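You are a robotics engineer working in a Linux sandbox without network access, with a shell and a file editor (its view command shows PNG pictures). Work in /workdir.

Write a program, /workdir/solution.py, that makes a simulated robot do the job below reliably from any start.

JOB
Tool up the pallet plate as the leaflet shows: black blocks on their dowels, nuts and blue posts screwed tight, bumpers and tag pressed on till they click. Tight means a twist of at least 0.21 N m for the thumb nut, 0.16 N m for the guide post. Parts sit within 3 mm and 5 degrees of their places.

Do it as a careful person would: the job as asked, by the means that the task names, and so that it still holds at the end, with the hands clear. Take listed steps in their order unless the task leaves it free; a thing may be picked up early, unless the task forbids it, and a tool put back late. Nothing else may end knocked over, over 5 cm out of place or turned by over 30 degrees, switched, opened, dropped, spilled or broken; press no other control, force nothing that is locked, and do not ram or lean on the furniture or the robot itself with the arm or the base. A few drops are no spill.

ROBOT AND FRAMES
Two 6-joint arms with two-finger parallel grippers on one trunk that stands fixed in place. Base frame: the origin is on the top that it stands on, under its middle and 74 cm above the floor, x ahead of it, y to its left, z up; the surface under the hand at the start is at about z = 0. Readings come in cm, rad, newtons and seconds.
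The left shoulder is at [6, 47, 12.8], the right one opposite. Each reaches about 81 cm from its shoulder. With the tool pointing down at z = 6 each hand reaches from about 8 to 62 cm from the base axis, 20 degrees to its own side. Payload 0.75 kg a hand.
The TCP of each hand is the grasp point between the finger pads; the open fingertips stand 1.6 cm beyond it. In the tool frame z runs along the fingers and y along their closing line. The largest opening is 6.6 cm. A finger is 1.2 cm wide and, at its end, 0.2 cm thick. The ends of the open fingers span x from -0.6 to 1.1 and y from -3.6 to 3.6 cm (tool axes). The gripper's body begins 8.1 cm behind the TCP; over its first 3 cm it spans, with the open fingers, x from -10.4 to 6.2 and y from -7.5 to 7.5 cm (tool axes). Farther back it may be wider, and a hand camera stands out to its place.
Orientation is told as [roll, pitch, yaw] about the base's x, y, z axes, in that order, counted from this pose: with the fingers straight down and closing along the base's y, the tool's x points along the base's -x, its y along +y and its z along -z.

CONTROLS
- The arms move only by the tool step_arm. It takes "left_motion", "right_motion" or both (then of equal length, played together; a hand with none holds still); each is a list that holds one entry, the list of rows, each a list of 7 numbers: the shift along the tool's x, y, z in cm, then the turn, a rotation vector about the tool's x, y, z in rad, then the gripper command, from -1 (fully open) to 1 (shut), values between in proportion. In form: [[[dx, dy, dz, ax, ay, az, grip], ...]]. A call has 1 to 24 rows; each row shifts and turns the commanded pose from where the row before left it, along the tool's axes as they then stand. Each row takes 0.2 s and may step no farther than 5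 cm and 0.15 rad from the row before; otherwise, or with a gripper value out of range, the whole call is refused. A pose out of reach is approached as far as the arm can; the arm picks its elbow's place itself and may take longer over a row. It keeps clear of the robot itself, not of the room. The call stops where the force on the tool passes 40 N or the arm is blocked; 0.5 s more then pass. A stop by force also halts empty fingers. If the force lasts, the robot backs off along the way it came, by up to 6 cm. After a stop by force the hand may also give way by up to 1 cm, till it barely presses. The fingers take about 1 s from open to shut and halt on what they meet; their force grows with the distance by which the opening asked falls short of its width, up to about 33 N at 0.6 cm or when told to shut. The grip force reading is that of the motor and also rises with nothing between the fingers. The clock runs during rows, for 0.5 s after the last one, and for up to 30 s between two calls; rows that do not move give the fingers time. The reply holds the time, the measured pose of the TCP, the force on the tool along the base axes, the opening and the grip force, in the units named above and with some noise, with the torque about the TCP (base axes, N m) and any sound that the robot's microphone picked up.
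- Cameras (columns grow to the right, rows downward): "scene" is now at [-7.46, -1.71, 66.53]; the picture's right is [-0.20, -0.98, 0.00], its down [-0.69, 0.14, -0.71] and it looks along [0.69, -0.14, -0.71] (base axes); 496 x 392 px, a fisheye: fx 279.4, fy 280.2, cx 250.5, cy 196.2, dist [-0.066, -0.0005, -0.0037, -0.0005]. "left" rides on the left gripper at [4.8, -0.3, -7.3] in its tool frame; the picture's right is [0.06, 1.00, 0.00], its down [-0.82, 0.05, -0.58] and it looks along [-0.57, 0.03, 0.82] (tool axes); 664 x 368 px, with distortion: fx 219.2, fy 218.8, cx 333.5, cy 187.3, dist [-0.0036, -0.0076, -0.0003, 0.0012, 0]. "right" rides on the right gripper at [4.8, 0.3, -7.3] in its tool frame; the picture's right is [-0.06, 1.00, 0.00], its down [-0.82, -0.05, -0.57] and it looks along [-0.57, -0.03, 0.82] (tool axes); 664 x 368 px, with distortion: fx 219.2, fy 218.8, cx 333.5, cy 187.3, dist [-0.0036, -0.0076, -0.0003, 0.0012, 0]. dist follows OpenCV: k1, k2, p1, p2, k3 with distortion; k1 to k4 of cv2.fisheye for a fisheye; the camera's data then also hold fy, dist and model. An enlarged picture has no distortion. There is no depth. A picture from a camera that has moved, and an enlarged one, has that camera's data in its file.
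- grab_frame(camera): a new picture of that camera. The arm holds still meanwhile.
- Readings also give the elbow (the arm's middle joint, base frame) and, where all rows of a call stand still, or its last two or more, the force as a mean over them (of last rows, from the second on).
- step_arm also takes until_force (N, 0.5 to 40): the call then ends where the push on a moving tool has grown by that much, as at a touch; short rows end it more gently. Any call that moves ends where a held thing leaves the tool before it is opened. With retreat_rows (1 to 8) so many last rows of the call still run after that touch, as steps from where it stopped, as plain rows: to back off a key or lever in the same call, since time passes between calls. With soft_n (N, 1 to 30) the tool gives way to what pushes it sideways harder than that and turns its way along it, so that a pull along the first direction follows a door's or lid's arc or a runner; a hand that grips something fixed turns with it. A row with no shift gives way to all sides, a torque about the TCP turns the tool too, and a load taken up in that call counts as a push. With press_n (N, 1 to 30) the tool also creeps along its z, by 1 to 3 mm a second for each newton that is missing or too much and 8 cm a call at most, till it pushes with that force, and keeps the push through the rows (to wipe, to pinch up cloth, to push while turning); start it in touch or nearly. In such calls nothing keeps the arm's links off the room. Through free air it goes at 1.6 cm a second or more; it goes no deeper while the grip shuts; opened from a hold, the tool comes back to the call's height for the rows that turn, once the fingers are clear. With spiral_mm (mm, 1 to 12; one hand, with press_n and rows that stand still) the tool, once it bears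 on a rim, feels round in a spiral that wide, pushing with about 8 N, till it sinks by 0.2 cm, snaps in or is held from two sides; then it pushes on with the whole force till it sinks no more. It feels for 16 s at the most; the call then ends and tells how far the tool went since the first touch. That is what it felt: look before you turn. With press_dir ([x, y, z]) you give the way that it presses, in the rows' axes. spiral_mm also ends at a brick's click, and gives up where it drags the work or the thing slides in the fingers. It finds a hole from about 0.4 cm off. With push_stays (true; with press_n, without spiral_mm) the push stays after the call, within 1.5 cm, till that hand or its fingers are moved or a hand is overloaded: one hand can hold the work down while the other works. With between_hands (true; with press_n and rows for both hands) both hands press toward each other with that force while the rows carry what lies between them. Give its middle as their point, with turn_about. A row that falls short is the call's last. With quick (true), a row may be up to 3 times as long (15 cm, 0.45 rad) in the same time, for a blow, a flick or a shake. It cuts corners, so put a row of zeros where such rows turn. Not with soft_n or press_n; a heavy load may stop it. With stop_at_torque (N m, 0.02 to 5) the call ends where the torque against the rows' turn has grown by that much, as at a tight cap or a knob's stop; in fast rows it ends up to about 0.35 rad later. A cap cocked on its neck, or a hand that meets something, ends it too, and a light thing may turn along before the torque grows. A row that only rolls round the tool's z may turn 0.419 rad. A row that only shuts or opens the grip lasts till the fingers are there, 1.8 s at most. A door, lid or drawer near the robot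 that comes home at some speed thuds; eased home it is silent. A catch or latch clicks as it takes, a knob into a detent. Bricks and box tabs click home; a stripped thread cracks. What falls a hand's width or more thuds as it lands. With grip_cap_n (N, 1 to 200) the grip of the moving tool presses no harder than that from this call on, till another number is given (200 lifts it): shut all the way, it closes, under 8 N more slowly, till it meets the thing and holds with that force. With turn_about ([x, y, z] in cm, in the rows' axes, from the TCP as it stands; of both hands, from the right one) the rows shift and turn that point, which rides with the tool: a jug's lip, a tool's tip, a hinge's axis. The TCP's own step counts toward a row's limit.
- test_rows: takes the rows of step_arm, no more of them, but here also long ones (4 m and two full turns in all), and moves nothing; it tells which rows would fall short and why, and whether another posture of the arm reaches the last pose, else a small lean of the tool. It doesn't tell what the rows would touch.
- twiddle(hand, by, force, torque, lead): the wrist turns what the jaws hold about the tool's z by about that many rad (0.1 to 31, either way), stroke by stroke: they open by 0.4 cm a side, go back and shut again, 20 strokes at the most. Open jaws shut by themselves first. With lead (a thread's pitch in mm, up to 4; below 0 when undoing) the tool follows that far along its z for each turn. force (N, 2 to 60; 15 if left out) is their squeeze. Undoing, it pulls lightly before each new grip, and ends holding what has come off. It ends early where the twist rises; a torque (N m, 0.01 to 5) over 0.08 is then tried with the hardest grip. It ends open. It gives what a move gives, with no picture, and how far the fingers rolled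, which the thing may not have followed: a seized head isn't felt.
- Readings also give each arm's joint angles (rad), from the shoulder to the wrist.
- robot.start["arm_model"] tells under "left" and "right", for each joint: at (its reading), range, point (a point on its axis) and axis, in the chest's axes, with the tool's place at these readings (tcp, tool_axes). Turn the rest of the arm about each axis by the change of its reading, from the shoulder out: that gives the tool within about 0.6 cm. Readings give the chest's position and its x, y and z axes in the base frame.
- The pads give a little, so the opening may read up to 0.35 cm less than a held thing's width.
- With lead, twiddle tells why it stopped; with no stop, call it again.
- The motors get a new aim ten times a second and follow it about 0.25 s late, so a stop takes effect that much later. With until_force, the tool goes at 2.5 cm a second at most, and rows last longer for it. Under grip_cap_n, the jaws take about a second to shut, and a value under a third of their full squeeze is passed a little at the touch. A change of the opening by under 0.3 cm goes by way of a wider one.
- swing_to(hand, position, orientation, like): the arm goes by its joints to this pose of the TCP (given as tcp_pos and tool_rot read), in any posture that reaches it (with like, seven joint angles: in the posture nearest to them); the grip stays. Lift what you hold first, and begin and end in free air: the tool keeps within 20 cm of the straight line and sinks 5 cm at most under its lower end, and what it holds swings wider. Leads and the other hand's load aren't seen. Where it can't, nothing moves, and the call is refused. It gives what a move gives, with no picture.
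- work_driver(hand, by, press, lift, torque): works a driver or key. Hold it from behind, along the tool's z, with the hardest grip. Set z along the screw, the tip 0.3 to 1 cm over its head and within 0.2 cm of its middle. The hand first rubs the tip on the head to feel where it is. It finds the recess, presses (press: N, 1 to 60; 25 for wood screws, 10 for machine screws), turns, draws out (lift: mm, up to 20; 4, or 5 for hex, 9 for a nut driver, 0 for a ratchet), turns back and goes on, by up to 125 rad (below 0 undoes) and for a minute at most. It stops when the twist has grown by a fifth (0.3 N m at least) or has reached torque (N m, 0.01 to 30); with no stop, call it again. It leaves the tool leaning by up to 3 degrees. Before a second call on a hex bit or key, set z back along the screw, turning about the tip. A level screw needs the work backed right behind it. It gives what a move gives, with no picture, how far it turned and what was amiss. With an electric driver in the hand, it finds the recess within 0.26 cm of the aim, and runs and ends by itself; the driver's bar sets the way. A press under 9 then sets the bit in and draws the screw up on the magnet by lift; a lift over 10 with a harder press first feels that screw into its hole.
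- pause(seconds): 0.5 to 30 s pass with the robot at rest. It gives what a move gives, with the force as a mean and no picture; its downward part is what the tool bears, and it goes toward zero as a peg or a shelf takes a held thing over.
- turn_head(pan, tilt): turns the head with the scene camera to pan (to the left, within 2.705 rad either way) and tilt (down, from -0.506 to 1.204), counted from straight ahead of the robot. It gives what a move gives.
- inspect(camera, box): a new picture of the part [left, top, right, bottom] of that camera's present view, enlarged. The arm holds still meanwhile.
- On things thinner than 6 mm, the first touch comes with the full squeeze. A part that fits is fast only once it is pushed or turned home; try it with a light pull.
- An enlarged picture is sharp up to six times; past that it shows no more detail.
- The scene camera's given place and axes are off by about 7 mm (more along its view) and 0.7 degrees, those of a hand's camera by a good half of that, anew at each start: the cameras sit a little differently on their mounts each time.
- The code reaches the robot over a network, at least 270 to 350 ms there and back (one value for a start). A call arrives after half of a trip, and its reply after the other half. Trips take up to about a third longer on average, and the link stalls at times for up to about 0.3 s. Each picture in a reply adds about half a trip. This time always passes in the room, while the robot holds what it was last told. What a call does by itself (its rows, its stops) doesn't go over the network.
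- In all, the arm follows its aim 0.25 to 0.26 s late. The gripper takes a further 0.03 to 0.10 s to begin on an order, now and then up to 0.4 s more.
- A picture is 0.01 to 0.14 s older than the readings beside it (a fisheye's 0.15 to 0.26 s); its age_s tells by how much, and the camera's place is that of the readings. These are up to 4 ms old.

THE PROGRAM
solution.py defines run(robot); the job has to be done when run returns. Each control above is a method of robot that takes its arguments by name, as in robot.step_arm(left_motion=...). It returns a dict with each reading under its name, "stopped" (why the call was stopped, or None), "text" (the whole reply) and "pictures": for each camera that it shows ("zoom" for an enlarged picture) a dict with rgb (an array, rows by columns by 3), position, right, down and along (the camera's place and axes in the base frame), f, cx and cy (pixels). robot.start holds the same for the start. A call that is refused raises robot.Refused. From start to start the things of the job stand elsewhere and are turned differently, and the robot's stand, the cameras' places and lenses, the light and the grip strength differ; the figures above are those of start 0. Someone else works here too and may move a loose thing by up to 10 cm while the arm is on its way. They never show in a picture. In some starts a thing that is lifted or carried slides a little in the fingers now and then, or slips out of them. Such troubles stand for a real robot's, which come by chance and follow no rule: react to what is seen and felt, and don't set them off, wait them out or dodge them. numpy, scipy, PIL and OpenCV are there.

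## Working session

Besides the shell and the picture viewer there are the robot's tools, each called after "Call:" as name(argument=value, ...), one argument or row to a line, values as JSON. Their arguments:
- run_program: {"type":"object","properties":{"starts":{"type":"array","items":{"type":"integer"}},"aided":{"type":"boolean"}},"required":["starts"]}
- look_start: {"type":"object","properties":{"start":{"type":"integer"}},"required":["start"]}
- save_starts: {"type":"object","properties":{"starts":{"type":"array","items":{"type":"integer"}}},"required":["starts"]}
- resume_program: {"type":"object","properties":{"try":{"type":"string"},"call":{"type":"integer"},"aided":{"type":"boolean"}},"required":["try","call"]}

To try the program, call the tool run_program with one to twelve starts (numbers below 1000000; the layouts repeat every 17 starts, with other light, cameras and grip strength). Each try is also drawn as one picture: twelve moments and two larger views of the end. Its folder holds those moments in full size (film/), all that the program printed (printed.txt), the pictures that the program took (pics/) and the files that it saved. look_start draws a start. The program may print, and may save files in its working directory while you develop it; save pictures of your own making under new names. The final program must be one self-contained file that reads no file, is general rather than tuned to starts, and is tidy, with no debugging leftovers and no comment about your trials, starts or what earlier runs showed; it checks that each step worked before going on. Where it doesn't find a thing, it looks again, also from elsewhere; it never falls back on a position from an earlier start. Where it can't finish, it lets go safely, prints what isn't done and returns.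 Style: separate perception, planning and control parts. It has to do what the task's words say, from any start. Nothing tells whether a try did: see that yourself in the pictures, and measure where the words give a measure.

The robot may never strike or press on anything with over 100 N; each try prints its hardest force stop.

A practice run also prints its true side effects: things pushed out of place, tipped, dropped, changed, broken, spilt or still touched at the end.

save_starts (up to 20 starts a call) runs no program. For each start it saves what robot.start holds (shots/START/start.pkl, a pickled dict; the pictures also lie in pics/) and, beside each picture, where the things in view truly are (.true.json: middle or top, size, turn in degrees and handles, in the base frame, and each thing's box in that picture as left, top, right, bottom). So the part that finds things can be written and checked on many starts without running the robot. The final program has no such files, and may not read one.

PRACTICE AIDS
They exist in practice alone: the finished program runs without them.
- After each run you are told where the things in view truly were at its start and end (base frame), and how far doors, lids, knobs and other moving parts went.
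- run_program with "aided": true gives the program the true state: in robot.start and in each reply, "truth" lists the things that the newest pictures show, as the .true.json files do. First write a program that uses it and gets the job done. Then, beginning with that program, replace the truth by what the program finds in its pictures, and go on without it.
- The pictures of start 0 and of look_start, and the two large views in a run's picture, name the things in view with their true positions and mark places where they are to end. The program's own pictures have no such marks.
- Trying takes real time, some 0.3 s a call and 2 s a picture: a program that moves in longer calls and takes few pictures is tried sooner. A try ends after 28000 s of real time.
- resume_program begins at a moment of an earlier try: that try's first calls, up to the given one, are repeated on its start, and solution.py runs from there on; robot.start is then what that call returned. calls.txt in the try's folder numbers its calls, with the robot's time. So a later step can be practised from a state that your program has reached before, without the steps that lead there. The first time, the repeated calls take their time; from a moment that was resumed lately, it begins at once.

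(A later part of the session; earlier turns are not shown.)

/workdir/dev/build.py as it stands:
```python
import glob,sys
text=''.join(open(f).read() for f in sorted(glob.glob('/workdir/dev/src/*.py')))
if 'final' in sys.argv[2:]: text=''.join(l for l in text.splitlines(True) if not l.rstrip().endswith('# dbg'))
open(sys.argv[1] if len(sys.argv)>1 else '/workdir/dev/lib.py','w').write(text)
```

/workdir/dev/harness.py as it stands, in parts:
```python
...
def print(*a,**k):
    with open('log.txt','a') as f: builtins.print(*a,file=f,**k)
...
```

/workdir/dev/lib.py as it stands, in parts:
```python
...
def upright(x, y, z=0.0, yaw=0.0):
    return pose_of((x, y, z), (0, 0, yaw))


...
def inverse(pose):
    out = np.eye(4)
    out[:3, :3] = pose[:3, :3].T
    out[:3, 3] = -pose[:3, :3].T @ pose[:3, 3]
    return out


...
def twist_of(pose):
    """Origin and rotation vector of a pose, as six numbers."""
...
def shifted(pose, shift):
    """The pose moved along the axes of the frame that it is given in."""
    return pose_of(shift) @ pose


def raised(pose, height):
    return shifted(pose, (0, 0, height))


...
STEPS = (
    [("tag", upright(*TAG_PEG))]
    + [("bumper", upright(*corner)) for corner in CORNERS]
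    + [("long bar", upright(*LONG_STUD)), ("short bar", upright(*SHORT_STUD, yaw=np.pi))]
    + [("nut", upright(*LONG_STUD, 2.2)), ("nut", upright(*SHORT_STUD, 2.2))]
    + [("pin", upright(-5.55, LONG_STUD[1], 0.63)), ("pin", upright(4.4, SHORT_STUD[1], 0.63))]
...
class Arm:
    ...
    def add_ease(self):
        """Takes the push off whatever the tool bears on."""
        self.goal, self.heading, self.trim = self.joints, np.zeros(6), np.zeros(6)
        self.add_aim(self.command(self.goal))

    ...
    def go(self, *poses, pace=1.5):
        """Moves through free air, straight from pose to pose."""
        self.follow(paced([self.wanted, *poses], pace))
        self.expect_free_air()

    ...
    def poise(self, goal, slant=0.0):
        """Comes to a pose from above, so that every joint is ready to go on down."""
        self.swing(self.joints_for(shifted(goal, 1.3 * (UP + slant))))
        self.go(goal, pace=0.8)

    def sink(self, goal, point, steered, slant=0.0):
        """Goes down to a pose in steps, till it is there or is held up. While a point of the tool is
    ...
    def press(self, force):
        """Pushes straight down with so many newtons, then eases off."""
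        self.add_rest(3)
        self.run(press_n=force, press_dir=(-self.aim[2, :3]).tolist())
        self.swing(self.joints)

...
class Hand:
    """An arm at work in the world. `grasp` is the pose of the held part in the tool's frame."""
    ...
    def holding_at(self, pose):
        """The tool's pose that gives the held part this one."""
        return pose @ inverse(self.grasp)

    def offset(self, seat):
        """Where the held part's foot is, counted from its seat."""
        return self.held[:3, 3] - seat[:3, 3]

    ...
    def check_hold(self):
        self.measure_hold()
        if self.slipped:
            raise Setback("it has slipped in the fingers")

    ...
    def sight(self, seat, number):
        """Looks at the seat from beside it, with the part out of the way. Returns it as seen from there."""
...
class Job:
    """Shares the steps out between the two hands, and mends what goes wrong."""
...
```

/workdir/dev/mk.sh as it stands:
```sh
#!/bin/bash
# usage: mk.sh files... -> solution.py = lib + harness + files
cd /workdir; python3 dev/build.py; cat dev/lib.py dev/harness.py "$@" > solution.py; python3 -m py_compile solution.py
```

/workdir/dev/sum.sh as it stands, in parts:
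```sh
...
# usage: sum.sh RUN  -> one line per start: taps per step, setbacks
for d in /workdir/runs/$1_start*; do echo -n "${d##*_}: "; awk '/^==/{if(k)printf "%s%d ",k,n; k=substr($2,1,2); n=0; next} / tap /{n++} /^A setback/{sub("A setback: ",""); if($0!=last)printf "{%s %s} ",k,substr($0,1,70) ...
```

```bash
cd /workdir && ls -t dev/e*.py dev/a*.py | head -8; for f in dev/e16.py dev/e17.py; do echo "--- $f"; cut -c1-220 $f | head -40; done; grep -n "tall block\|low block" dev/src/20_shapes.py; sed -n 1,66p dev/src/20_shapes.py
```

```text
dev/e18.py
dev/e17.py
dev/e16.py
dev/e14.py
dev/e14a.py
dev/e15.py
dev/e13.py
dev/ed.py
--- dev/e16.py
def run(robot):
    robot=Rec(robot,False); _robot.append(robot); out=[]
    for name,side in (('right',-1),('left',1)):
        a=Arm(robot,name); a.swing(a.joints_for(tool_at(26,side*27,12,-side*0.8)))
        S=a.chain.shoulder*(1,1,0); rs=np.r_[24,18,16,np.arange(14.5,7.4,-0.5)]
        def probe(bearing,z,yaw,lean,op):
            def P(r): return pose_of(S+(0,0,z),(0,0,-side*bearing))@pose_of((r,0,0))@upright(0,0,0,-side*yaw)@pose_of(turn=(0,lean,0))@TOOL_DOWN
            poses=[a.aim]+[P(r) for r in rs]
            rows=[[*map(float,twist_of(inverse(p)@q)),grip_for(op)] for p,q in zip(poses,poses[1:])]
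            text=robot.test_rows(**{name+'_motion':[rows]})['text']
            m=re.search(r"fall short: row (\d+).*?\(row \d+: ([^;]*); short by ([\d.]+)",text)
            out.append((name,bearing,z,yaw,lean,op,(rs[int(m[1])-1]+float(m[3]),m[2]) if m else None,S))
        if side<0:
            for bearing in np.arange(-0.2,1.81,0.2):
                for z in (2,3.2,4.5,7,9): probe(bearing,z,0,0.6,0)
            for bearing in (0.3,0.7,1.05,1.4):
                for yaw in (-0.5,-0.25,0,0.25,0.5,0.75):
                    for z in (2,4.5): probe(bearing,z,yaw,0.6,3.4)
        else:
            for bearing in np.arange(-0.2,1.81,0.4):
                for z in (2,4.5): probe(bearing,z,0,0.6,0)
            for yaw in (-0.25,0,0.25,0.5): probe(1.05,4.5,yaw,0.6,3.4)
    pickle.dump(out,open('out.pkl','wb'))
--- dev/e17.py
# the job's own loop, with a setback raised now and then between two strokes of screwing
_regrip=Hand.regrip; _count=[0]
def regrip(h):
    _count[0]+=1
    if _count[0] in _robot[2]:
        print('INDUCED'); raise Setback('induced')
    return _regrip(h)
Hand.regrip=regrip
def run(robot):
    robot=Rec(robot); _robot.append(robot); c0=_time.process_time()
    g=np.random.default_rng(int(abs(robot.start['right_tcp_pos'][0]*1000+robot.start['left_tcp_pos'][1]*777)))
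    try:
        job=Job(robot); _robot.append(job); _robot.append(list(g.integers(1,30,1)) if g.random()<0.6 else [])
        job.work(); job.finish(); undone=job.world.undone(); print('UNDONE',[k for k,_ in undone],'t',robot.t,'cpu',round(_time.process_time()-c0))
    except Exception: print(traceback.format_exc())
66:    "low block": Shape([box(4.8, 2.4, 3.6, 0.3)], two_holes(1.31, 3.6, 0.33), two_holes(1.31, 0, 0.33)),
67:    "tall block": Shape([Solid([(0.4, 0), (0.4, 8.68), (0.2, 9.35), (-0.2, 9.6)], (3.2, 1.4))],


# ======================================================================================
# The things of the job. A part's origin is the middle of its foot; the plate's is the middle of
# its top face, with its label toward -x.
# ======================================================================================

def box(length, width, height, rounding, **more):
    return Solid([(rounding, 0), (rounding, height)], (length / 2 - rounding, width / 2 - rounding), **more)


def capped(radius, height, bevel_width, bevel_height):
    profile = [(radius, 0), (radius, height - bevel_height), (radius - bevel_width, height)]
    return Shape([Solid(profile, creases=[1, 2])], underneath=[mark(0, 0, 0, 0.42)])


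def peg(x, y, radius, height, tip, taper):
    return Solid([(radius, 0), (radius, height - taper), (tip, height)], at=(x, y))


def stud(x, y, height):
    return Solid([(0.4, 0), (0.4, height - 0.08), (0.32, height)], at=(x, y), creases=[2])


def two_holes(x, z, radius):
    return [mark(x, 0, z, radius), mark(-x, 0, z, radius)]


def nest_bar(length, dowel_hole, pin_hole):
    holes = [mark(0, 0, 2.2, 0.46), mark(dowel_hole, 0, 2.2, 0.33), mark(-pin_hole, 0, 2.2, 0.43)]
    return Shape([box(length, 4.4, 2.2, 0.5, creases=[1])], holes)


PLATE_TOP, HOLDER_TOP = 1.2, 0.8
CORNERS = [(x, y) for y in (17.51, -17.51) for x in (8.45, -8.45)]
TAG_PEG = (-7.945, 0.26)
LONG_STUD, SHORT_STUD = (0, 12.27), (0, 4.8)
POST_STUDS = [(3.32, -3.56), (-3.32, -3.56)]
LOW_BLOCKS = [(7.636, -10.595), (-7.636, -10.595)]
TALL_BLOCK = (0, -12.6)

PLATE = Shape(
    [peg(x, y, 0.4, 1.18, 0.28, 0.34) for x, y in CORNERS]
    + [peg(*TAG_PEG, 0.4, 0.69, 0.28, 0.29), stud(*LONG_STUD, 3.46), stud(*SHORT_STUD, 3.46)]
    + [peg(5.05, 12.27, 0.305, 1.39, 0.2, 0.25), peg(-4.02, 4.8, 0.305, 1.39, 0.2, 0.25)]
    + [stud(x, y, 1.35) for x, y in POST_STUDS]
    + [peg(x, y + side * 1.305, 0.305, 1.02, 0.2, 0.24) for x, y in LOW_BLOCKS for side in (1, -1)]
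    + [peg(side * 1.91, TALL_BLOCK[1], 0.305, 1.02, 0.2, 0.24) for side in (1, -1)],
    [mark(0, 17.35, 0.05, 0.51), mark(0, -17.35, 0.05, 0.51), mark(-8.965, 10.035, 0.01, 0.02, (0.695, 3.515))])

# The leaflet's sheet in the frame of its stand, and the frames that are printed on it.
SHEET = pose_of((0, 0, 0.7), (0, -np.pi / 3, 0)) @ pose_of((14.85, 0, 0))
LEAFLET_PANELS = [(-1.25, 0, (4.3, 20.1)), (3.1, 0, (8.65, 10.05)), (-10.3, -9.9, (3.4, 6.4))]

SHAPES = {
    "tag": capped(1.5, 1.2, 0.15, 0.15),
    "bumper": capped(1.0, 2.0, 0.3, 0.38),
    "long bar": nest_bar(14.8, 5.05, 5.55),
    "short bar": nest_bar(11.6, 4.02, 4.4),
    "nut": Shape([Solid([(1.26, 0.52), (1.38, 0.66), (1.38, 1.34), (1.26, 1.5)], creases=[0, 3]),
                  Solid([(0.84, 0), (0.9, 0.07), (0.9, 0.52)], creases=[0])],
                 [mark(0, 0, 1.5, 0.49)], [mark(0, 0, 0, 0.49)]),
    "pin": Shape([Solid([(0.28, 0), (0.4, 0.13), (0.4, 1.57)]),
                  Solid([(0.75, 1.57), (0.75, 2.56), (0.67, 2.64)], creases=[2]),
                  Solid([(0.4, 2.64), (0.4, 3.88), (0.18, 4.4)], creases=[2])]),
    "low block": Shape([box(4.8, 2.4, 3.6, 0.3)], two_holes(1.31, 3.6, 0.33), two_holes(1.31, 0, 0.33)),
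```

```bash
cd /workdir && cat > dev/e19.py <<'EOF'
# the tall block only, put on several times, with a press after every miss
del STEPS[:13]; del STEPS[1:]
def trial(self, seat, g, k):
    arm, handling = self.arm, self.part.handling
    seen = self.sight(seat, k % 3)
    for tap in range(4):
        off=g.normal(0,0.06,2)*(tap>0); turn=g.normal(0,0.015)*(tap>1)
        aim = shifted(seen, (*off, 0)) @ upright(0, 0, 0, turn)
        arm.poise(self.holding_at(raised(aim, handling.entry + 0.9)))
        track = arm.sink(self.holding_at(raised(aim, -0.3)), self.grasp[:3, 3], handling.entry + 0.3)
        self.check_hold()
        before=self.offset(seen)*10; tilt=np.degrees(twist_of(inverse(seen)@self.held)[3:]); after=None; after2=None
        if before[2] > 10*handling.engaged:
            arm.press(10); self.check_hold(); after=(self.offset(seen)*10).round(1)
        print('TRY',k,tap,'aim',(off*10).round(1),round(turn,3),'before',before.round(1),'tilt',tilt.round(1),'after',after,'grasp',np.degrees(self.grasp[0,2]).round(1),self.grasp[2,3].round(2))
        arm.add_ease()
        arm.go(raised(arm.wanted, handling.entry + 1.2 - self.offset(seen)[2]), pace=0.8)
_insert=Hand.insert
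def insert(self, seat):
    g=np.random.default_rng(int(abs(seat[0,3]*1e4)))
    if not hasattr(self,'done'):
        self.done=True
        for k in range(5): trial(self, seat, g, k)
    return _insert(self, seat)
Hand.insert=insert
Job.review=lambda self: None
EOF
dev/mk.sh dev/e19.py
```

```text
(no output)
```

Call:
run_program(
  starts=[118,110,7,12,4],
  aided=true,
)

```text
start 118: the program ran to its end; ended at 798 s after 502 calls; force stops 0; side effects: none; picture: runs/035_start118/film.png
truly, at the start (base frame, cm): long nest bar middle [43.0, 15.1, 1.1], turned 178.0 degrees; locating pin middle [15.4, 15.0, 2.2], turned 48.0 degrees; low stop block middle [20.6, -46.2, 1.8], turned -63.0 degrees; short nest bar middle [14.5, 30.4, 1.1], turned 49.0 degrees; locating pin middle [33.4, 58.8, 2.2], turned 103.0 degrees; low stop block middle [15.4, -9.6, 1.8], turned -174.0 degrees; tall rest block middle [49.3, -28.3, 4.8], turned 5.0 degrees; thumb nut middle [32.5, 29.8, 0.8], turned -123.0 degrees; thumb nut middle [28.4, 55.0, 0.8], turned 114.0 degrees; guide post middle [37.5, -20.4, 7.7], turned -90.0 degrees; guide post middle [37.5, -27.6, 7.7], turned -90.0 degrees; corner bumper middle [0.4, -10.1, 1.0], turned -78.0 degrees; corner bumper middle [48.2, -36.5, 1.0], turned -146.0 degrees; corner bumper middle [23.8, -21.2, 1.0], turned -38.0 degrees; corner bumper middle [31.7, -23.2, 1.0], turned 8.0 degrees; data tag middle [31.0, 44.6, 0.6], turned 179.0 degrees
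truly, at the end (base frame, cm): long nest bar middle [43.0, 15.1, 1.1], turned 178.0 degrees; low stop block middle [20.6, -46.2, 1.8], turned -63.0 degrees; short nest bar middle [14.5, 30.4, 1.1], turned 49.0 degrees; locating pin middle [33.4, 58.8, 2.2], turned 103.0 degrees; low stop block middle [15.4, -9.6, 1.8], turned -174.0 degrees; tall rest block middle [29.5, -7.5, 6.0], turned 0.0 degrees; thumb nut middle [32.5, 29.8, 0.8], turned -123.0 degrees; thumb nut middle [28.4, 55.0, 0.8], turned 114.0 degrees; guide post middle [37.5, -20.4, 7.7], turned -90.0 degrees; guide post middle [37.5, -27.6, 7.7], turned -90.0 degrees; corner bumper middle [0.4, -10.1, 1.0], turned -78.0 degrees; corner bumper middle [48.2, -36.5, 1.0], turned -146.0 degrees; corner bumper middle [23.8, -21.2, 1.0], turned -38.0 degrees; corner bumper middle [31.7, -23.2, 1.0], turned 8.0 degrees; data tag middle [31.0, 44.6, 0.6], turned 179.0 degrees; stock box middle [66.0, 52.6, 9.0], turned -87.0 degrees

start 110: the program ran to its end; ended at 730 s after 470 calls; force stops 0; side effects: none; picture: runs/035_start110/film.png
truly, at the start (base frame, cm): long nest bar middle [4.8, 15.0, 1.1], turned -72.0 degrees; locating pin middle [47.1, 10.8, 2.2], turned -6.0 degrees; low stop block middle [37.2, -44.5, 1.8], turned 48.0 degrees; short nest bar middle [43.6, 33.0, 1.1], turned 10.0 degrees; locating pin middle [21.6, 25.8, 2.2], turned -12.0 degrees; low stop block middle [39.9, -33.7, 1.8], turned 44.0 degrees; tall rest block middle [39.1, -23.2, 4.8], turned 95.0 degrees; thumb nut middle [3.5, -9.8, 0.8], turned 29.0 degrees; thumb nut middle [10.9, 35.6, 0.8], turned 23.0 degrees; guide post middle [32.5, -30.4, 7.7], turned -90.0 degrees; guide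 post middle [32.5, -37.6, 7.7], turned -90.0 degrees; corner bumper middle [20.6, -27.5, 1.0], turned 83.0 degrees; corner bumper middle [39.1, -14.7, 1.0], turned -48.0 degrees; corner bumper middle [30.6, -51.1, 1.0], turned 43.0 degrees; corner bumper middle [5.8, -30.3, 1.0], turned 115.0 degrees; data tag middle [9.9, 25.1, 0.6], turned -132.0 degrees
truly, at the end (base frame, cm): long nest bar middle [4.8, 15.0, 1.1], turned -72.0 degrees; locating pin middle [47.1, 10.8, 2.2], turned -6.0 degrees; low stop block middle [37.2, -44.5, 1.8], turned 48.0 degrees; short nest bar middle [43.6, 33.0, 1.1], turned 10.0 degrees; locating pin middle [21.6, 25.8, 2.2], turned -12.0 degrees; low stop block middle [39.9, -33.7, 1.8], turned 44.0 degrees; tall rest block middle [24.5, -17.5, 6.0], turned 0.0 degrees; thumb nut middle [3.5, -9.8, 0.8], turned 29.0 degrees; thumb nut middle [10.9, 35.6, 0.8], turned 23.0 degrees; guide post middle [32.5, -30.4, 7.7], turned -90.0 degrees; guide post middle [32.5, -37.6, 7.7], turned -90.0 degrees; corner bumper middle [20.6, -27.5, 1.0], turned 83.0 degrees; corner bumper middle [39.1, -14.7, 1.0], turned -48.0 degrees; corner bumper middle [30.6, -51.1, 1.0], turned 43.0 degrees; corner bumper middle [5.8, -30.3, 1.0], turned 115.0 degrees; data tag middle [9.9, 25.1, 0.6], turned -132.0 degrees

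start 7: the program ran to its end; ended at 939 s after 620 calls; force stops 0; side effects: none; picture: runs/035_start7/film.png
truly, at the start (base frame, cm): long nest bar middle [36.4, 18.6, 1.1], turned -104.0 degrees; low stop block middle [33.7, -45.2, 1.8], turned -172.0 degrees; short nest bar middle [27.6, 31.9, 1.1], turned 170.0 degrees; locating pin middle [7.3, 14.8, 2.2], turned -61.0 degrees; low stop block middle [51.3, -30.8, 1.8], turned -149.0 degrees; tall rest block middle [4.5, -31.3, 4.8], turned -153.0 degrees; thumb nut middle [18.0, 21.9, 0.8], turned 48.0 degrees; thumb nut middle [39.3, 36.4, 0.8], turned 104.0 degrees; guide post middle [37.5, -30.4, 7.7], turned -90.0 degrees; guide post middle [37.5, -37.6, 7.7], turned -90.0 degrees; corner bumper middle [45.3, -43.1, 1.0], turned 161.0 degrees; corner bumper middle [30.9, -57.4, 1.0], turned 86.0 degrees; corner bumper middle [20.3, -35.7, 1.0], turned -43.0 degrees; corner bumper middle [50.9, -23.4, 1.0], turned -74.0 degrees; data tag middle [16.1, 37.9, 0.6], turned 95.0 degrees; leaflet middle [57.0, 1.2, 13.3], turned -94.0 degrees
truly, at the end (base frame, cm): long nest bar middle [36.4, 18.6, 1.1], turned -104.0 degrees; locating pin middle [49.4, 27.2, 2.2], turned -25.0 degrees; low stop block middle [33.7, -45.2, 1.8], turned -172.0 degrees; short nest bar middle [27.6, 31.9, 1.1], turned 170.0 degrees; low stop block middle [51.3, -30.8, 1.8], turned -149.0 degrees; tall rest block middle [29.5, -17.5, 6.0], turned 0.0 degrees; thumb nut middle [18.0, 21.9, 0.8], turned 48.0 degrees; thumb nut middle [39.3, 36.4, 0.8], turned 104.0 degrees; guide post middle [37.5, -30.4, 7.7], turned -90.0 degrees; guide post middle [37.5, -37.6, 7.7], turned -90.0 degrees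; corner bumper middle [45.3, -43.1, 1.0], turned 161.0 degrees; corner bumper middle [30.9, -57.4, 1.0], turned 86.0 degrees; corner bumper middle [20.3, -35.7, 1.0], turned -43.0 degrees; corner bumper middle [50.9, -23.4, 1.0], turned -74.0 degrees; data tag middle [16.1, 37.9, 0.6], turned 95.0 degrees; stock box middle [66.0, 42.6, 9.0], turned -87.0 degrees

start 12: the program ran to its end; ended at 779 s after 489 calls; force stops 0; side effects: none; picture: runs/035_start12/film.png
truly, at the start (base frame, cm): long nest bar middle [54.4, 27.2, 1.1], turned -170.0 degrees; locating pin middle [43.2, 5.9, 2.2], turned 58.0 degrees; low stop block middle [22.3, -28.7, 1.8], turned -129.0 degrees; short nest bar middle [24.5, 34.5, 1.1], turned 8.0 degrees; locating pin middle [26.6, 20.2, 2.2], turned -38.0 degrees; low stop block middle [52.9, -41.6, 1.8], turned 163.0 degrees; tall rest block middle [6.7, -8.9, 4.8], turned 157.0 degrees; thumb nut middle [31.6, 19.1, 0.8], turned -162.0 degrees; thumb nut middle [36.9, 43.8, 0.8], turned -174.0 degrees; guide post middle [37.5, -30.4, 7.7], turned -90.0 degrees; guide post middle [37.5, -37.6, 7.7], turned -90.0 degrees; corner bumper middle [17.8, -43.4, 1.0], turned 87.0 degrees; corner bumper middle [20.2, -39.0, 1.0], turned 81.0 degrees; corner bumper middle [26.1, -43.1, 1.0], turned 177.0 degrees; corner bumper middle [43.4, -25.0, 1.0], turned -178.0 degrees; data tag middle [2.6, 10.8, 0.6], turned 66.0 degrees
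truly, at the end (base frame, cm): long nest bar middle [54.4, 27.2, 1.1], turned -170.0 degrees; locating pin middle [43.2, 5.9, 2.2], turned 58.0 degrees; low stop block middle [22.3, -28.7, 1.8], turned -129.0 degrees; short nest bar middle [24.5, 34.5, 1.1], turned 8.0 degrees; locating pin middle [26.6, 20.2, 2.2], turned -38.0 degrees; low stop block middle [52.9, -41.6, 1.8], turned 163.0 degrees; tall rest block middle [29.5, -17.5, 6.0], turned 180.0 degrees; thumb nut middle [31.6, 19.1, 0.8], turned -162.0 degrees; thumb nut middle [36.9, 43.8, 0.8], turned -174.0 degrees; guide post middle [37.5, -30.4, 7.7], turned -90.0 degrees; guide post middle [37.5, -37.6, 7.7], turned -90.0 degrees; corner bumper middle [17.8, -43.4, 1.0], turned 87.0 degrees; corner bumper middle [20.2, -39.0, 1.0], turned 81.0 degrees; corner bumper middle [26.1, -43.1, 1.0], turned 177.0 degrees; corner bumper middle [43.4, -25.0, 1.0], turned -178.0 degrees; data tag middle [2.6, 10.8, 0.6], turned 66.0 degrees

start 4: the program ran to its end; ended at 770 s after 452 calls; force stops 0; side effects: none; picture: runs/035_start4/film.png
truly, at the start (base frame, cm): long nest bar middle [22.1, 35.2, 1.1], turned 0.0 degrees; low stop block middle [9.7, -1.4, 1.8], turned -167.0 degrees; short nest bar middle [23.4, 51.2, 1.1], turned -121.0 degrees; locating pin middle [47.6, 35.7, 2.2], turned -56.0 degrees; low stop block middle [17.0, -21.6, 1.8], turned 55.0 degrees; tall rest block middle [26.3, -38.9, 4.8], turned 92.0 degrees; thumb nut middle [43.2, 25.5, 0.8], turned -156.0 degrees; thumb nut middle [33.0, 54.6, 0.8], turned 135.0 degrees; guide post middle [37.5, -20.4, 7.7], turned -90.0 degrees; guide post middle [37.5, -27.6, 7.7], turned -90.0 degrees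; corner bumper middle [44.2, -32.9, 1.0], turned 93.0 degrees; corner bumper middle [20.0, -31.9, 1.0], turned -138.0 degrees; corner bumper middle [24.7, -26.2, 1.0], turned 126.0 degrees; corner bumper middle [11.9, -36.5, 1.0], turned -12.0 degrees; data tag middle [42.1, 50.7, 0.6], turned 29.0 degrees; leaflet middle [56.5, -3.4, 13.3], turned -84.0 degrees
truly, at the end (base frame, cm): long nest bar middle [22.1, 35.2, 1.1], turned 0.0 degrees; low stop block middle [7.3, -4.6, 1.8], turned -127.0 degrees; short nest bar middle [23.4, 51.2, 1.1], turned -121.0 degrees; locating pin middle [47.6, 35.7, 2.2], turned -56.0 degrees; low stop block middle [17.0, -21.6, 1.8], turned 55.0 degrees; tall rest block middle [17.3, -0.8, 2.7], turned 106.0 degrees; thumb nut middle [43.2, 25.5, 0.8], turned -156.0 degrees; thumb nut middle [33.0, 54.6, 0.8], turned 135.0 degrees; guide post middle [37.5, -20.4, 7.7], turned -90.0 degrees; guide post middle [37.5, -27.6, 7.7], turned -90.0 degrees; corner bumper middle [44.2, -32.9, 1.0], turned 93.0 degrees; corner bumper middle [20.0, -31.9, 1.0], turned -138.0 degrees; corner bumper middle [24.7, -26.2, 1.0], turned 126.0 degrees; corner bumper middle [11.9, -36.5, 1.0], turned -12.0 degrees; data tag middle [42.1, 50.7, 0.6], turned 29.0 degrees; stock box middle [66.0, 52.6, 9.0], turned -87.0 degrees
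```

```bash
cd /workdir && cp dev/final_033.py solution.py; for s in 118 110 7 12 4; do echo "--- $s"; grep "^TRY\|setback\|   tap\|UNDONE" runs/035_start$s/log.txt | sed 's/  */ /g' | cut -c1-150; done
```

```text
--- 118
TRY 0 0 aim [ 0. -0.] 0.0 before [0.2 0.1 9.3] tilt [-0.2 -0. -0. ] after [0. 0.3 5.2] grasp -0.1 6.97
TRY 0 1 aim [0.5 0.5] -0.0 before [0.1 0.2 9.8] tilt [-0.3 -0. 0.5] after [0. 0.3 9.8] grasp -0.0 6.92
TRY 0 2 aim [0.1 1.1] -0.002 before [-0.1 -0.2 1.7] tilt [-0.2 0.3 -0.3] after None grasp -0.1 6.96
TRY 0 3 aim [ 0.2 -0.3] -0.006 before [0.1 0.4 1.7] tilt [ 0.5 -0.2 -0.4] after None grasp 0.1 6.95
TRY 1 0 aim [-0. 0.] 0.0 before [-0. 0.9 9.7] tilt [ 0. -0.2 0.1] after [-0. 0.8 6.2] grasp 0.1 6.94
TRY 1 1 aim [-1.1 -0.4] -0.0 before [-0.7 -0.3 11.6] tilt [ 0.2 -0.3 0.1] after [-0.3 0.4 4.2] grasp 0.0 6.93
TRY 1 2 aim [-0.3 -0.4] 0.018 before [-0. 0.4 10.4] tilt [-0.3 0.1 1.3] after [ 0.1 0.6 10.2] grasp -0.1 6.95
TRY 1 3 aim [ 1.1 -0.5] -0.002 before [ 1.8 0.1 11.5] tilt [ 0.1 -0.2 -0.1] after [ 1.9 -0. 11.7] grasp -0.1 6.92
TRY 2 0 aim [0. 0.] -0.0 before [-0.2 1.3 7.8] tilt [0.2 0. 0. ] after [-0.4 1.1 1.7] grasp -0.2 6.98
TRY 2 1 aim [0.3 0.1] -0.0 before [-0.5 1.1 1.8] tilt [ 0.1 0. -0.3] after None grasp -0.2 6.98
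TRY 2 2 aim [-1.2 -0.4] -0.037 before [-1. -0.6 11.3] tilt [-0.2 0. -2.4] after [-0.8 -0.5 11.8] grasp -0.2 6.93
TRY 2 3 aim [ 1. -0.2] 0.025 before [ 1.5 -0.3 11.7] tilt [ 0. -0.2 1.7] after [ 1.3 -0.9 11.8] grasp -0.3 6.93
TRY 3 0 aim [-0. -0.] -0.0 before [-0. 0.5 9.6] tilt [-0.3 -0.1 0.2] after [0. 0.5 9.7] grasp -0.2 6.94
TRY 3 1 aim [0.2 0.3] 0.0 before [0. 0.4 9.6] tilt [-0.1 -0.1 0.1] after [0.2 0.4 9.7] grasp -0.2 6.95
TRY 3 2 aim [0.8 0. ] 0.019 before [ 1.1 -0.1 11.6] tilt [-0.2 -0.1 1.4] after [ 0.5 0.2 10.5] grasp -0.2 6.94
TRY 3 3 aim [-0.1 -0.8] -0.022 before [ 0.6 -0.3 11.9] tilt [-0.2 -0.1 -1.5] after [ 0.2 0.5 10.8] grasp -0.2 6.88
TRY 4 0 aim [ 0. -0.] -0.0 before [-0.2 0.7 2.2] tilt [ 0. -0.3 0.1] after None grasp -0.2 6.89
TRY 4 1 aim [0.2 0.2] -0.0 before [-0.4 0.5 1.7] tilt [ 0.2 0. -0. ] after None grasp -0.3 6.94
TRY 4 2 aim [-0.2 0.7] 0.004 before [-0.1 0.6 1.6] tilt [ 0.3 -0.1 -0.1] after None grasp -0.3 6.95
TRY 4 3 aim [-0.4 0.2] -0.025 before [-0.2 0.4 9.9] tilt [ 0. 0. -1.3] after [-0. 0.4 9.8] grasp -0.2 6.93
 tap 0 aim [0. 0.] 0.0 touch [0. 0.5] at [-0.2 0.4 10. ]
 tap 1 aim [ 0. -0.5] 0.0 touch [-0.1 0.3] at [-0.1 0.5 9.9]
 tap 2 aim [ 0. -0.8] 0.0 touch [0.3 0.6] at [0. 0.4 2. ]
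UNDONE [] t 798.3 cpu 51
--- 110
TRY 0 0 aim [ 0. -0.] 0.0 before [-0.5 -0.3 2. ] tilt [ 0.1 0.1 -0.1] after None grasp -0.1 6.95
TRY 0 1 aim [-0.8 0.2] 0.0 before [-0.6 -0.3 9.1] tilt [-0.2 0.2 -0.2] after [-0.8 -0.4 2.2] grasp 0.1 6.94
TRY 0 2 aim [-0.3 -0.2] -0.002 before [-0.7 -0.2 1.6] tilt [ 0. 0.2 -0.1] after None grasp 0.1 6.96
TRY 0 3 aim [ 0.7 -1. ] -0.008 before [ 0.9 -0.6 11.4] tilt [-0.1 -0.2 -0.3] after [ 1. -0.6 11.5] grasp 0.1 6.93
TRY 1 0 aim [ 0. -0.] -0.0 before [-0.6 -0.2 9.5] tilt [-0.1 0.2 -0.2] after [-0.6 -0.3 1.7] grasp 0.0 6.96
TRY 1 1 aim [-0. -0.9] -0.0 before [-0.4 -0.3 1.9] tilt [ 0. 0. -0.] after None grasp 0.1 6.94
TRY 1 2 aim [-0.7 0.4] -0.018 before [-0.6 0.8 11.4] tilt [ 0.2 0.1 -1. ] after [-0.4 0.9 11.6] grasp 0.1 6.94
TRY 1 3 aim [0.5 0.4] 0.005 before [ 1. 0.8 11.3] tilt [-0.1 -0. 0.5] after [ 1. 0.9 11.4] grasp 0.1 6.95
TRY 2 0 aim [0. 0.] 0.0 before [-0.7 0.3 2. ] tilt [ 0.1 -0.1 -0.1] after None grasp 0.2 6.96
TRY 2 1 aim [-0. 0.1] -0.0 before [-0.5 0.4 2.1] tilt [-0.1 -0.2 0.1] after None grasp 0.3 6.94
TRY 2 2 aim [ 0.4 -0.5] -0.022 before [ 0.8 0.2 11.9] tilt [-0. 0. -1.3] after [ 0.9 0.1 12.2] grasp 0.3 6.94
TRY 2 3 aim [0. 0.8] 0.009 before [-0.7 0.3 2.6] tilt [-0.1 -0.1 0.1] after None grasp 0.8 6.91
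TRY 3 0 aim [-0. -0.] 0.0 before [-0.2 -0.2 2.1] tilt [-0. -0.3 -0.1] after None grasp 1.2 6.9
TRY 3 1 aim [1.4 0.2] -0.0 before [-0.4 -0.5 2.6] tilt [-0.1 0.1 0.1] after None grasp 1.1 6.86
TRY 3 2 aim [-0.2 -0.1] -0.01 before [ 0.3 0.9 11.3] tilt [ 0. 0.2 -0.8] after [ 0.3 0.9 11.4] grasp 0.9 6.92
TRY 3 3 aim [ 0.3 -0.6] 0.001 before [-0.3 -0.3 2.2] tilt [ 0.2 -0.1 0.1] after None grasp 1.0 6.91
TRY 4 0 aim [-0. -0.] 0.0 before [-0.2 -0.3 2.1] tilt [ 0. -0. -0.] after None grasp 1.2 6.91
TRY 4 1 aim [0.6 0.9] 0.0 before [ 1.4 2.2 11.4] tilt [ 0.2 -0. -0.2] after [ 1.5 2.2 11.7] grasp 1.3 6.91
TRY 4 2 aim [-0.8 1.2] 0.002 before [-0.3 1.3 11.9] tilt [0.2 0. 0.1] after [-0.2 1.3 12. ] grasp 1.3 6.92
TRY 4 3 aim [0.2 0.2] 0.019 before [-0. 0.5 11.5] tilt [ 0.1 -0. 1.2] after [ 0.2 0.5 11.8] grasp 1.3 6.92
 tap 0 aim [0. 0.] 0.0 touch [-0.8 -0.3] at [-0.5 -0.2 1.8]
UNDONE [] t 729.3 cpu 44
--- 7
TRY 0 0 aim [ 0. -0.] 0.0 before [ 0. -0.1 1.7] tilt [ 0.2 0.3 -0.1] after None grasp 0.2 7.13
TRY 0 1 aim [ 0.9 -0.7] 0.0 before [-0.2 0. 2.1] tilt [-0.2 -0.3 0.1] after None grasp 0.0 7.14
TRY 0 2 aim [-0.7 -0.2] -0.003 before [0.1 0.1 1.8] tilt [-0. 0.4 -0.1] after None grasp 0.3 7.12
TRY 0 3 aim [-0.7 0.4] -0.011 before [-0.2 0.2 1.8] tilt [ 0.3 0.3 -0.1] after None grasp 0.5 7.12
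TRY 1 0 aim [-0. 0.] 0.0 before [-0.4 0.5 2.2] tilt [-0.2 0. -0.1] after None grasp 0.5 7.12
TRY 1 1 aim [ 0. -1.] 0.0 before [-0.1 -1. 11.4] tilt [0.1 0.1 0.3] after [ 0. -0.9 11.5] grasp 0.4 7.12
TRY 1 2 aim [-0.7 -0.4] -0.002 before [-0.5 0.3 1.8] tilt [-0.1 0.4 -0.4] after None grasp 0.8 7.1
TRY 1 3 aim [ 0.1 -0.7] 0.008 before [-0.1 0.3 9.6] tilt [-0.4 -0.1 0.5] after [-0.2 0.4 9.4] grasp 0.7 7.11
TRY 2 0 aim [ 0. -0.] -0.0 before [-0.6 0.2 1.9] tilt [-0.3 0.1 -0. ] after None grasp 0.7 7.11
TRY 2 1 aim [0.1 0.1] -0.0 before [-0.6 0.1 9.6] tilt [ 0.1 -0.1 0.2] after [-0.6 0.3 9.3] grasp 0.6 7.1
TRY 2 2 aim [-0.4 -0.4] 0.02 before [-0.7 0.1 10.3] tilt [-0. -0. 1.2] after [-0.6 0.1 10.2] grasp 0.6 7.11
TRY 2 3 aim [ 0.1 -0. ] 0.003 before [-0.5 0.5 1.9] tilt [-0.1 0.4 -0. ] after None grasp 1.1 7.08
TRY 3 0 aim [ 0. -0.] 0.0 before [-0.2 0. 1.8] tilt [-0.1 0.4 -0.1] after None grasp 1.5 7.05
TRY 3 1 aim [-0.3 -0. ] -0.0 before [-0.2 0.1 9.6] tilt [0.1 0.1 0.4] after [-0.2 0. 9.4] grasp 1.4 7.07
TRY 3 2 aim [ 1. -0.3] 0.0 before [-0.5 -0.1 9.2] tilt [ 0.2 -0.1 0.4] after [-0.4 -0. 8.7] grasp 1.3 7.08
TRY 3 3 aim [-0.2 -0.1] 0.011 before [-0.4 0. 10. ] tilt [-0. 0. 0.6] after [-0.3 0. 9.8] grasp 1.3 7.08
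TRY 4 0 aim [ 0. -0.] 0.0 before [-0.5 0.2 1.3] tilt [-0. 0.3 -0.1] after None grasp 1.7 7.05
TRY 4 1 aim [0.5 0.8] -0.0 before [-0.3 0. 9.7] tilt [0.1 0.1 0.4] after [-0.4 -0. 9.6] grasp 1.7 7.05
TRY 4 2 aim [0. 0.7] -0.003 before [-0.5 0.3 1.9] tilt [ 0.1 0.2 -0.2] after None grasp 2.0 7.03
TRY 4 3 aim [-0.1 -0.6] 0.01 before [-0.3 -0.8 11.1] tilt [ 0.1 -0.1 0.9] after [-0.4 -1. 11.2] grasp 1.8 7.04
 tap 0 aim [0. 0.] 0.0 touch [0.9 0.7] at [-0.8 0.1 2.9]
UNDONE [] t 938.7 cpu 70
--- 12
TRY 0 0 aim [-0. -0.] -0.0 before [-0.4 -0.2 6. ] tilt [-0. -0. -0.] after [-0.5 -0.5 1.1] grasp 0.0 6.87
TRY 0 1 aim [-0.5 0.6] 0.0 before [-0.4 -0.2 8.7] tilt [ 0.2 -0.1 -0.2] after [-0.7 -0. 5.7] grasp -0.9 6.87
TRY 0 2 aim [ 0.5 -0.1] 0.024 before [ 1. 0. 10.6] tilt [-0.2 -0. 1.1] after [ 1. 0.1 10.6] grasp -0.9 6.88
TRY 0 3 aim [-0.1 -0.6] 0.029 before [-0.7 -0.2 9.2] tilt [-0.3 -0.2 1.2] after [-0.5 -0.2 9. ] grasp -0.9 6.88
TRY 1 0 aim [ 0. -0.] -0.0 before [-0.1 -0.7 3.3] tilt [0. 0.2 0.2] after None grasp -0.9 6.86
TRY 1 1 aim [ 0.2 -0.6] 0.0 before [-0.3 -0.8 3.4] tilt [0.4 0. 0.2] after None grasp -0.9 6.87
TRY 1 2 aim [-0.7 0.9] 0.007 before [-0.7 1.5 12.9] tilt [0.1 0. 0.3] after [-0.7 1.5 12.8] grasp -0.9 6.88
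TRY 1 3 aim [ 0.1 -0.6] -0.027 before [ 0.4 -0.5 12.4] tilt [ 0.3 -0.3 -2. ] after [ 0.4 -0.5 12.5] grasp -1.3 6.88
TRY 2 0 aim [0. 0.] 0.0 before [0.3 0.4 1.2] tilt [0. 0.2 0.1] after None grasp -1.2 6.86
TRY 2 1 aim [-0.4 1.3] 0.0 before [ 0.5 1.8 11.1] tilt [-0.1 -0. -0.4] after [ 0.5 1.9 11.2] grasp -1.2 6.87
TRY 2 2 aim [ 0.5 -0.2] 0.002 before [ 1.5 -1. 11.1] tilt [0.5 0.2 0.4] after [ 1.4 -1. 11. ] grasp -1.2 6.88
TRY 2 3 aim [-0.3 -0.7] -0.002 before [ 0.7 -1.5 10.7] tilt [ 0.3 0.2 -0.2] after [ 0.6 -1.5 10.9] grasp -1.2 6.87
TRY 3 0 aim [-0. -0.] -0.0 before [-0.6 -0.2 8.8] tilt [-0.2 0.1 0.2] after [-0.6 -0.1 1. ] grasp -1.2 6.87
TRY 3 1 aim [-0.1 -0.1] -0.0 before [-0.5 -0.2 1.4] tilt [ 0.2 -0.1 0.2] after None grasp -1.2 6.86
TRY 3 2 aim [0.5 0.2] -0.021 before [ 0.9 0.7 10.6] tilt [ 0.1 0. -1.5] after [ 0.9 0.8 10.6] grasp -1.2 6.88
TRY 3 3 aim [-1.2 0. ] -0.002 before [-0.3 -0.2 1.3] tilt [ 0. 0. -0.1] after None grasp -1.2 6.87
TRY 4 0 aim [ 0. -0.] 0.0 before [-0.8 -0.8 2.6] tilt [-0.1 0.1 0.3] after None grasp -1.2 6.86
TRY 4 1 aim [ 0. -1.] -0.0 before [-0.6 -0.4 2.7] tilt [-0. -0.2 0.2] after None grasp -1.2 6.86
TRY 4 2 aim [ 0.8 -0.7] -0.011 before [ 0.3 -0.4 12. ] tilt [ 0.1 -0.1 -1.1] after [-0.8 -0.5 10.3] grasp -1.8 6.88
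TRY 4 3 aim [-1.9 -0.6] -0.01 before [-0.8 -0.9 10.4] tilt [ 0.1 0.4 -0.6] after [-0.9 -1. 10.2] grasp -1.8 6.87
 tap 0 aim [0. 0.] 0.0 touch [-0.1 1.3] at [ 0.4 1.2 10.2]
 tap 1 aim [ 0. -0.2] 0.0 touch [-0.7 -0.1] at [-0.6 0. 0.6]
UNDONE [] t 778.7 cpu 48
--- 4
TRY 0 0 aim [0. 0.] 0.0 before [-0.4 -0.2 11. ] tilt [-0.4 0.1 0.6] after [-0.6 -0.2 10.6] grasp 0.0 6.87
TRY 0 1 aim [-0.4 -0.6] -0.0 before [-0.4 -0.5 3. ] tilt [ 0. -0.2 -0.1] after None grasp 0.2 6.81
TRY 0 2 aim [-0.1 -1.2] -0.023 before [ 0.4 -1.3 11.7] tilt [ 0.1 -0.3 -1.4] after [ 0.5 -0.9 12.2] grasp 0.5 6.84
TRY 0 3 aim [ 0.6 -0. ] -0.017 before [-0.8 -0.5 2.8] tilt [ 0.1 0.2 -0.4] after None grasp -0.0 6.87
TRY 1 0 aim [-0. 0.] 0.0 before [-0.1 -1.4 3.3] tilt [ 0. -0. -0.2] after None grasp 0.3 6.82
TRY 1 1 aim [ 0.9 -0.4] -0.0 before [ 0.1 -1.3 3. ] tilt [-0.2 0.2 -0.2] after None grasp 0.3 6.86
TRY 1 2 aim [-1.4 0.4] -0.016 before [-1.1 -0.7 12.6] tilt [-0.1 -0. -1.5] after [-1.1 -0.5 12.1] grasp 0.4 6.88
TRY 1 3 aim [ 0.1 -1.1] -0.036 before [-0.1 -1.4 11.3] tilt [-0.2 0.1 -1.6] after [-0.2 -1.4 10.7] grasp 0.0 6.87
TRY 2 0 aim [-0. 0.] -0.0 before [-0.4 -0.1 2.8] tilt [-0. -0.3 -0.3] after None grasp 0.6 6.85
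TRY 2 1 aim [ 0.8 -0.2] -0.0 before [ 1. -0.7 12.8] tilt [-0.1 -0.3 0.1] after [ 1.3 -0.1 12.4] grasp 0.6 6.87
TRY 2 2 aim [-0.1 0.1] -0.0 before [-0.5 0. 3.2] tilt [ 0.1 -0.3 -0.3] after None grasp 1.0 6.81
TRY 2 3 aim [0.1 0.3] 0.005 before [-0.3 0.2 10.7] tilt [-0. -0. 0.4] after [-0.2 0.2 10.8] grasp 1.1 6.83
TRY 3 0 aim [0. 0.] -0.0 before [-0.1 -0.1 10.3] tilt [-0. -0. -0.1] after [-0.2 0.1 10.2] grasp 1.1 6.87
TRY 3 1 aim [-0.7 0.5] -0.0 before [-0.2 0. 9.9] tilt [-0. 0.1 -0.4] after [-0.2 0.2 3.3] grasp 1.3 6.81
TRY 3 2 aim [-0.5 0.1] -0.007 before [-0.3 0.2 2.8] tilt [ 0.2 -0.2 -0.5] after None grasp 1.4 6.82
A setback: it has slipped in the fingers.
A setback: the tall block lies so that the fingers cannot span it.
UNDONE ['tall block'] t 769.5 cpu 57
```

```bash
cd /workdir && awk '/^TRY 3 2/{n=1} n' runs/035_start4/log.txt | grep -v "^      ?" | cut -c1-220 | head -50
```

```text
TRY 3 2 aim [-0.5  0.1] -0.007 before [-0.3  0.2  2.8] tilt [ 0.2 -0.2 -0.5] after None grasp 1.4 6.82
      sink [-0.3 -1.6 19.9] [-0.2 -1.3 16.5] [ 0.4 -0.1 14. ] [ 0.3 -0.3 13.7] [ 0.4 -0.1 13.5] F 10.7 t 644.8
  #89 held tall block score 0.51 n 242 moved [11.4  0.6  5.4] [ 0.3 -7.4  0.5]
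     grasp [-1.059  0.021  6.255] [ 8.8 -0.1] 3.55
  #90 held tall block score 0.34 n 196 moved [0.4 0.4 0.3] [ 0.1 -0.3  0.3]
     grasp [-1.059  0.021  6.255] [ 8.8 -0.1] 3.55
A setback: it has slipped in the fingers.
  #91 held tall block score 0.25 n 232 moved [-0.1 14.6 -2.7] [ 6.1  0.1 -0.1]
     grasp [-1.204  0.059 10.872] [ 8.8 -0.1] 3.55
      sink [ -0.4   0.7 107.2] [ -0.5   1.1 104.2] [ -0.4   1.6 100.5] [-0.6  1.8 97.6] [-0.7  3.6 97.6] F 5.2 t 667.0
  #92 examine tall block score 0.41 n 242 moved [ 0. -0. -0.] [-0. -0. -0.]
  #93 examine tall block score 0.28 n 140 moved [1.1 0.3 0.2] [-0.   0.   0.1]
  #94 examine tall block score 0.16 n 200 moved [-0.1 -0.1  0.1] [ 0.1 -0.  -0.1]
   examined tall block [((1, 1), np.float64(-3.0), -60, np.float64(0.04)), ((0, 1), np.float64(3.0), -81, np.float64(0.07)), ((0, 0), np.float64(1.9), -82, np.float64(0.09)), ((0, 1), np.float64(2.5), -83, np.float64(0.0
   seek ['tall block'] [('tag', array([40., 51.,  0.])), ('nut', array([42., 26., -0.])), ('nut', array([31., 55.,  0.])), ('pin', array([46., 41., -0.])), ('pin', array([46., 37., -0.])), ('post', array([ 37., -27.,   1
   sought [] 710.7
  #96 examine tall block score 0.62 n 278 moved [-0.  0. -0.] [-0.  0.  0.]
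  #97 examine tall block score 0.86 n 252 moved [ 0.1  0.  -0.1] [ 0.1 -0.1  0. ]
  #98 examine tall block score 0.60 n 340 moved [0.1 0.  0.1] [ 0. -0. -0.]
   examined tall block [((1, 1), np.float64(0.3), 327, np.float64(0.55)), ((1, 1), np.float64(0.3), 276, np.float64(0.5)), ((1, 1), np.float64(0.3), 250, np.float64(0.44)), ((1, 1), np.float64(-2.8), 192, np.float64(0.29
  #99 examine low block score 0.91 n 256 moved [-0.   0.  -0.1] [ 0.1  0.  -0. ]
  #100 examine low block score 0.72 n 256 moved [ 0.   0.1 -0.1] [ 0.1  0.1 -0.1]
  #101 examine low block score 0.86 n 256 moved [0. 0. 0.] [-0.1 -0.2 -0. ]
   examined low block [((0, 0), np.float64(0.9), 407, np.float64(0.78)), ((0, 0), np.float64(-2.2), 407, np.float64(0.78)), ((0, 0), np.float64(-2.2), 407, np.float64(0.78)), ((0, 0), np.float64(0.9), 407, np.float64(0.7
A setback: the tall block lies so that the fingers cannot span it.
UNDONE ['tall block'] t 769.5 cpu 57
```

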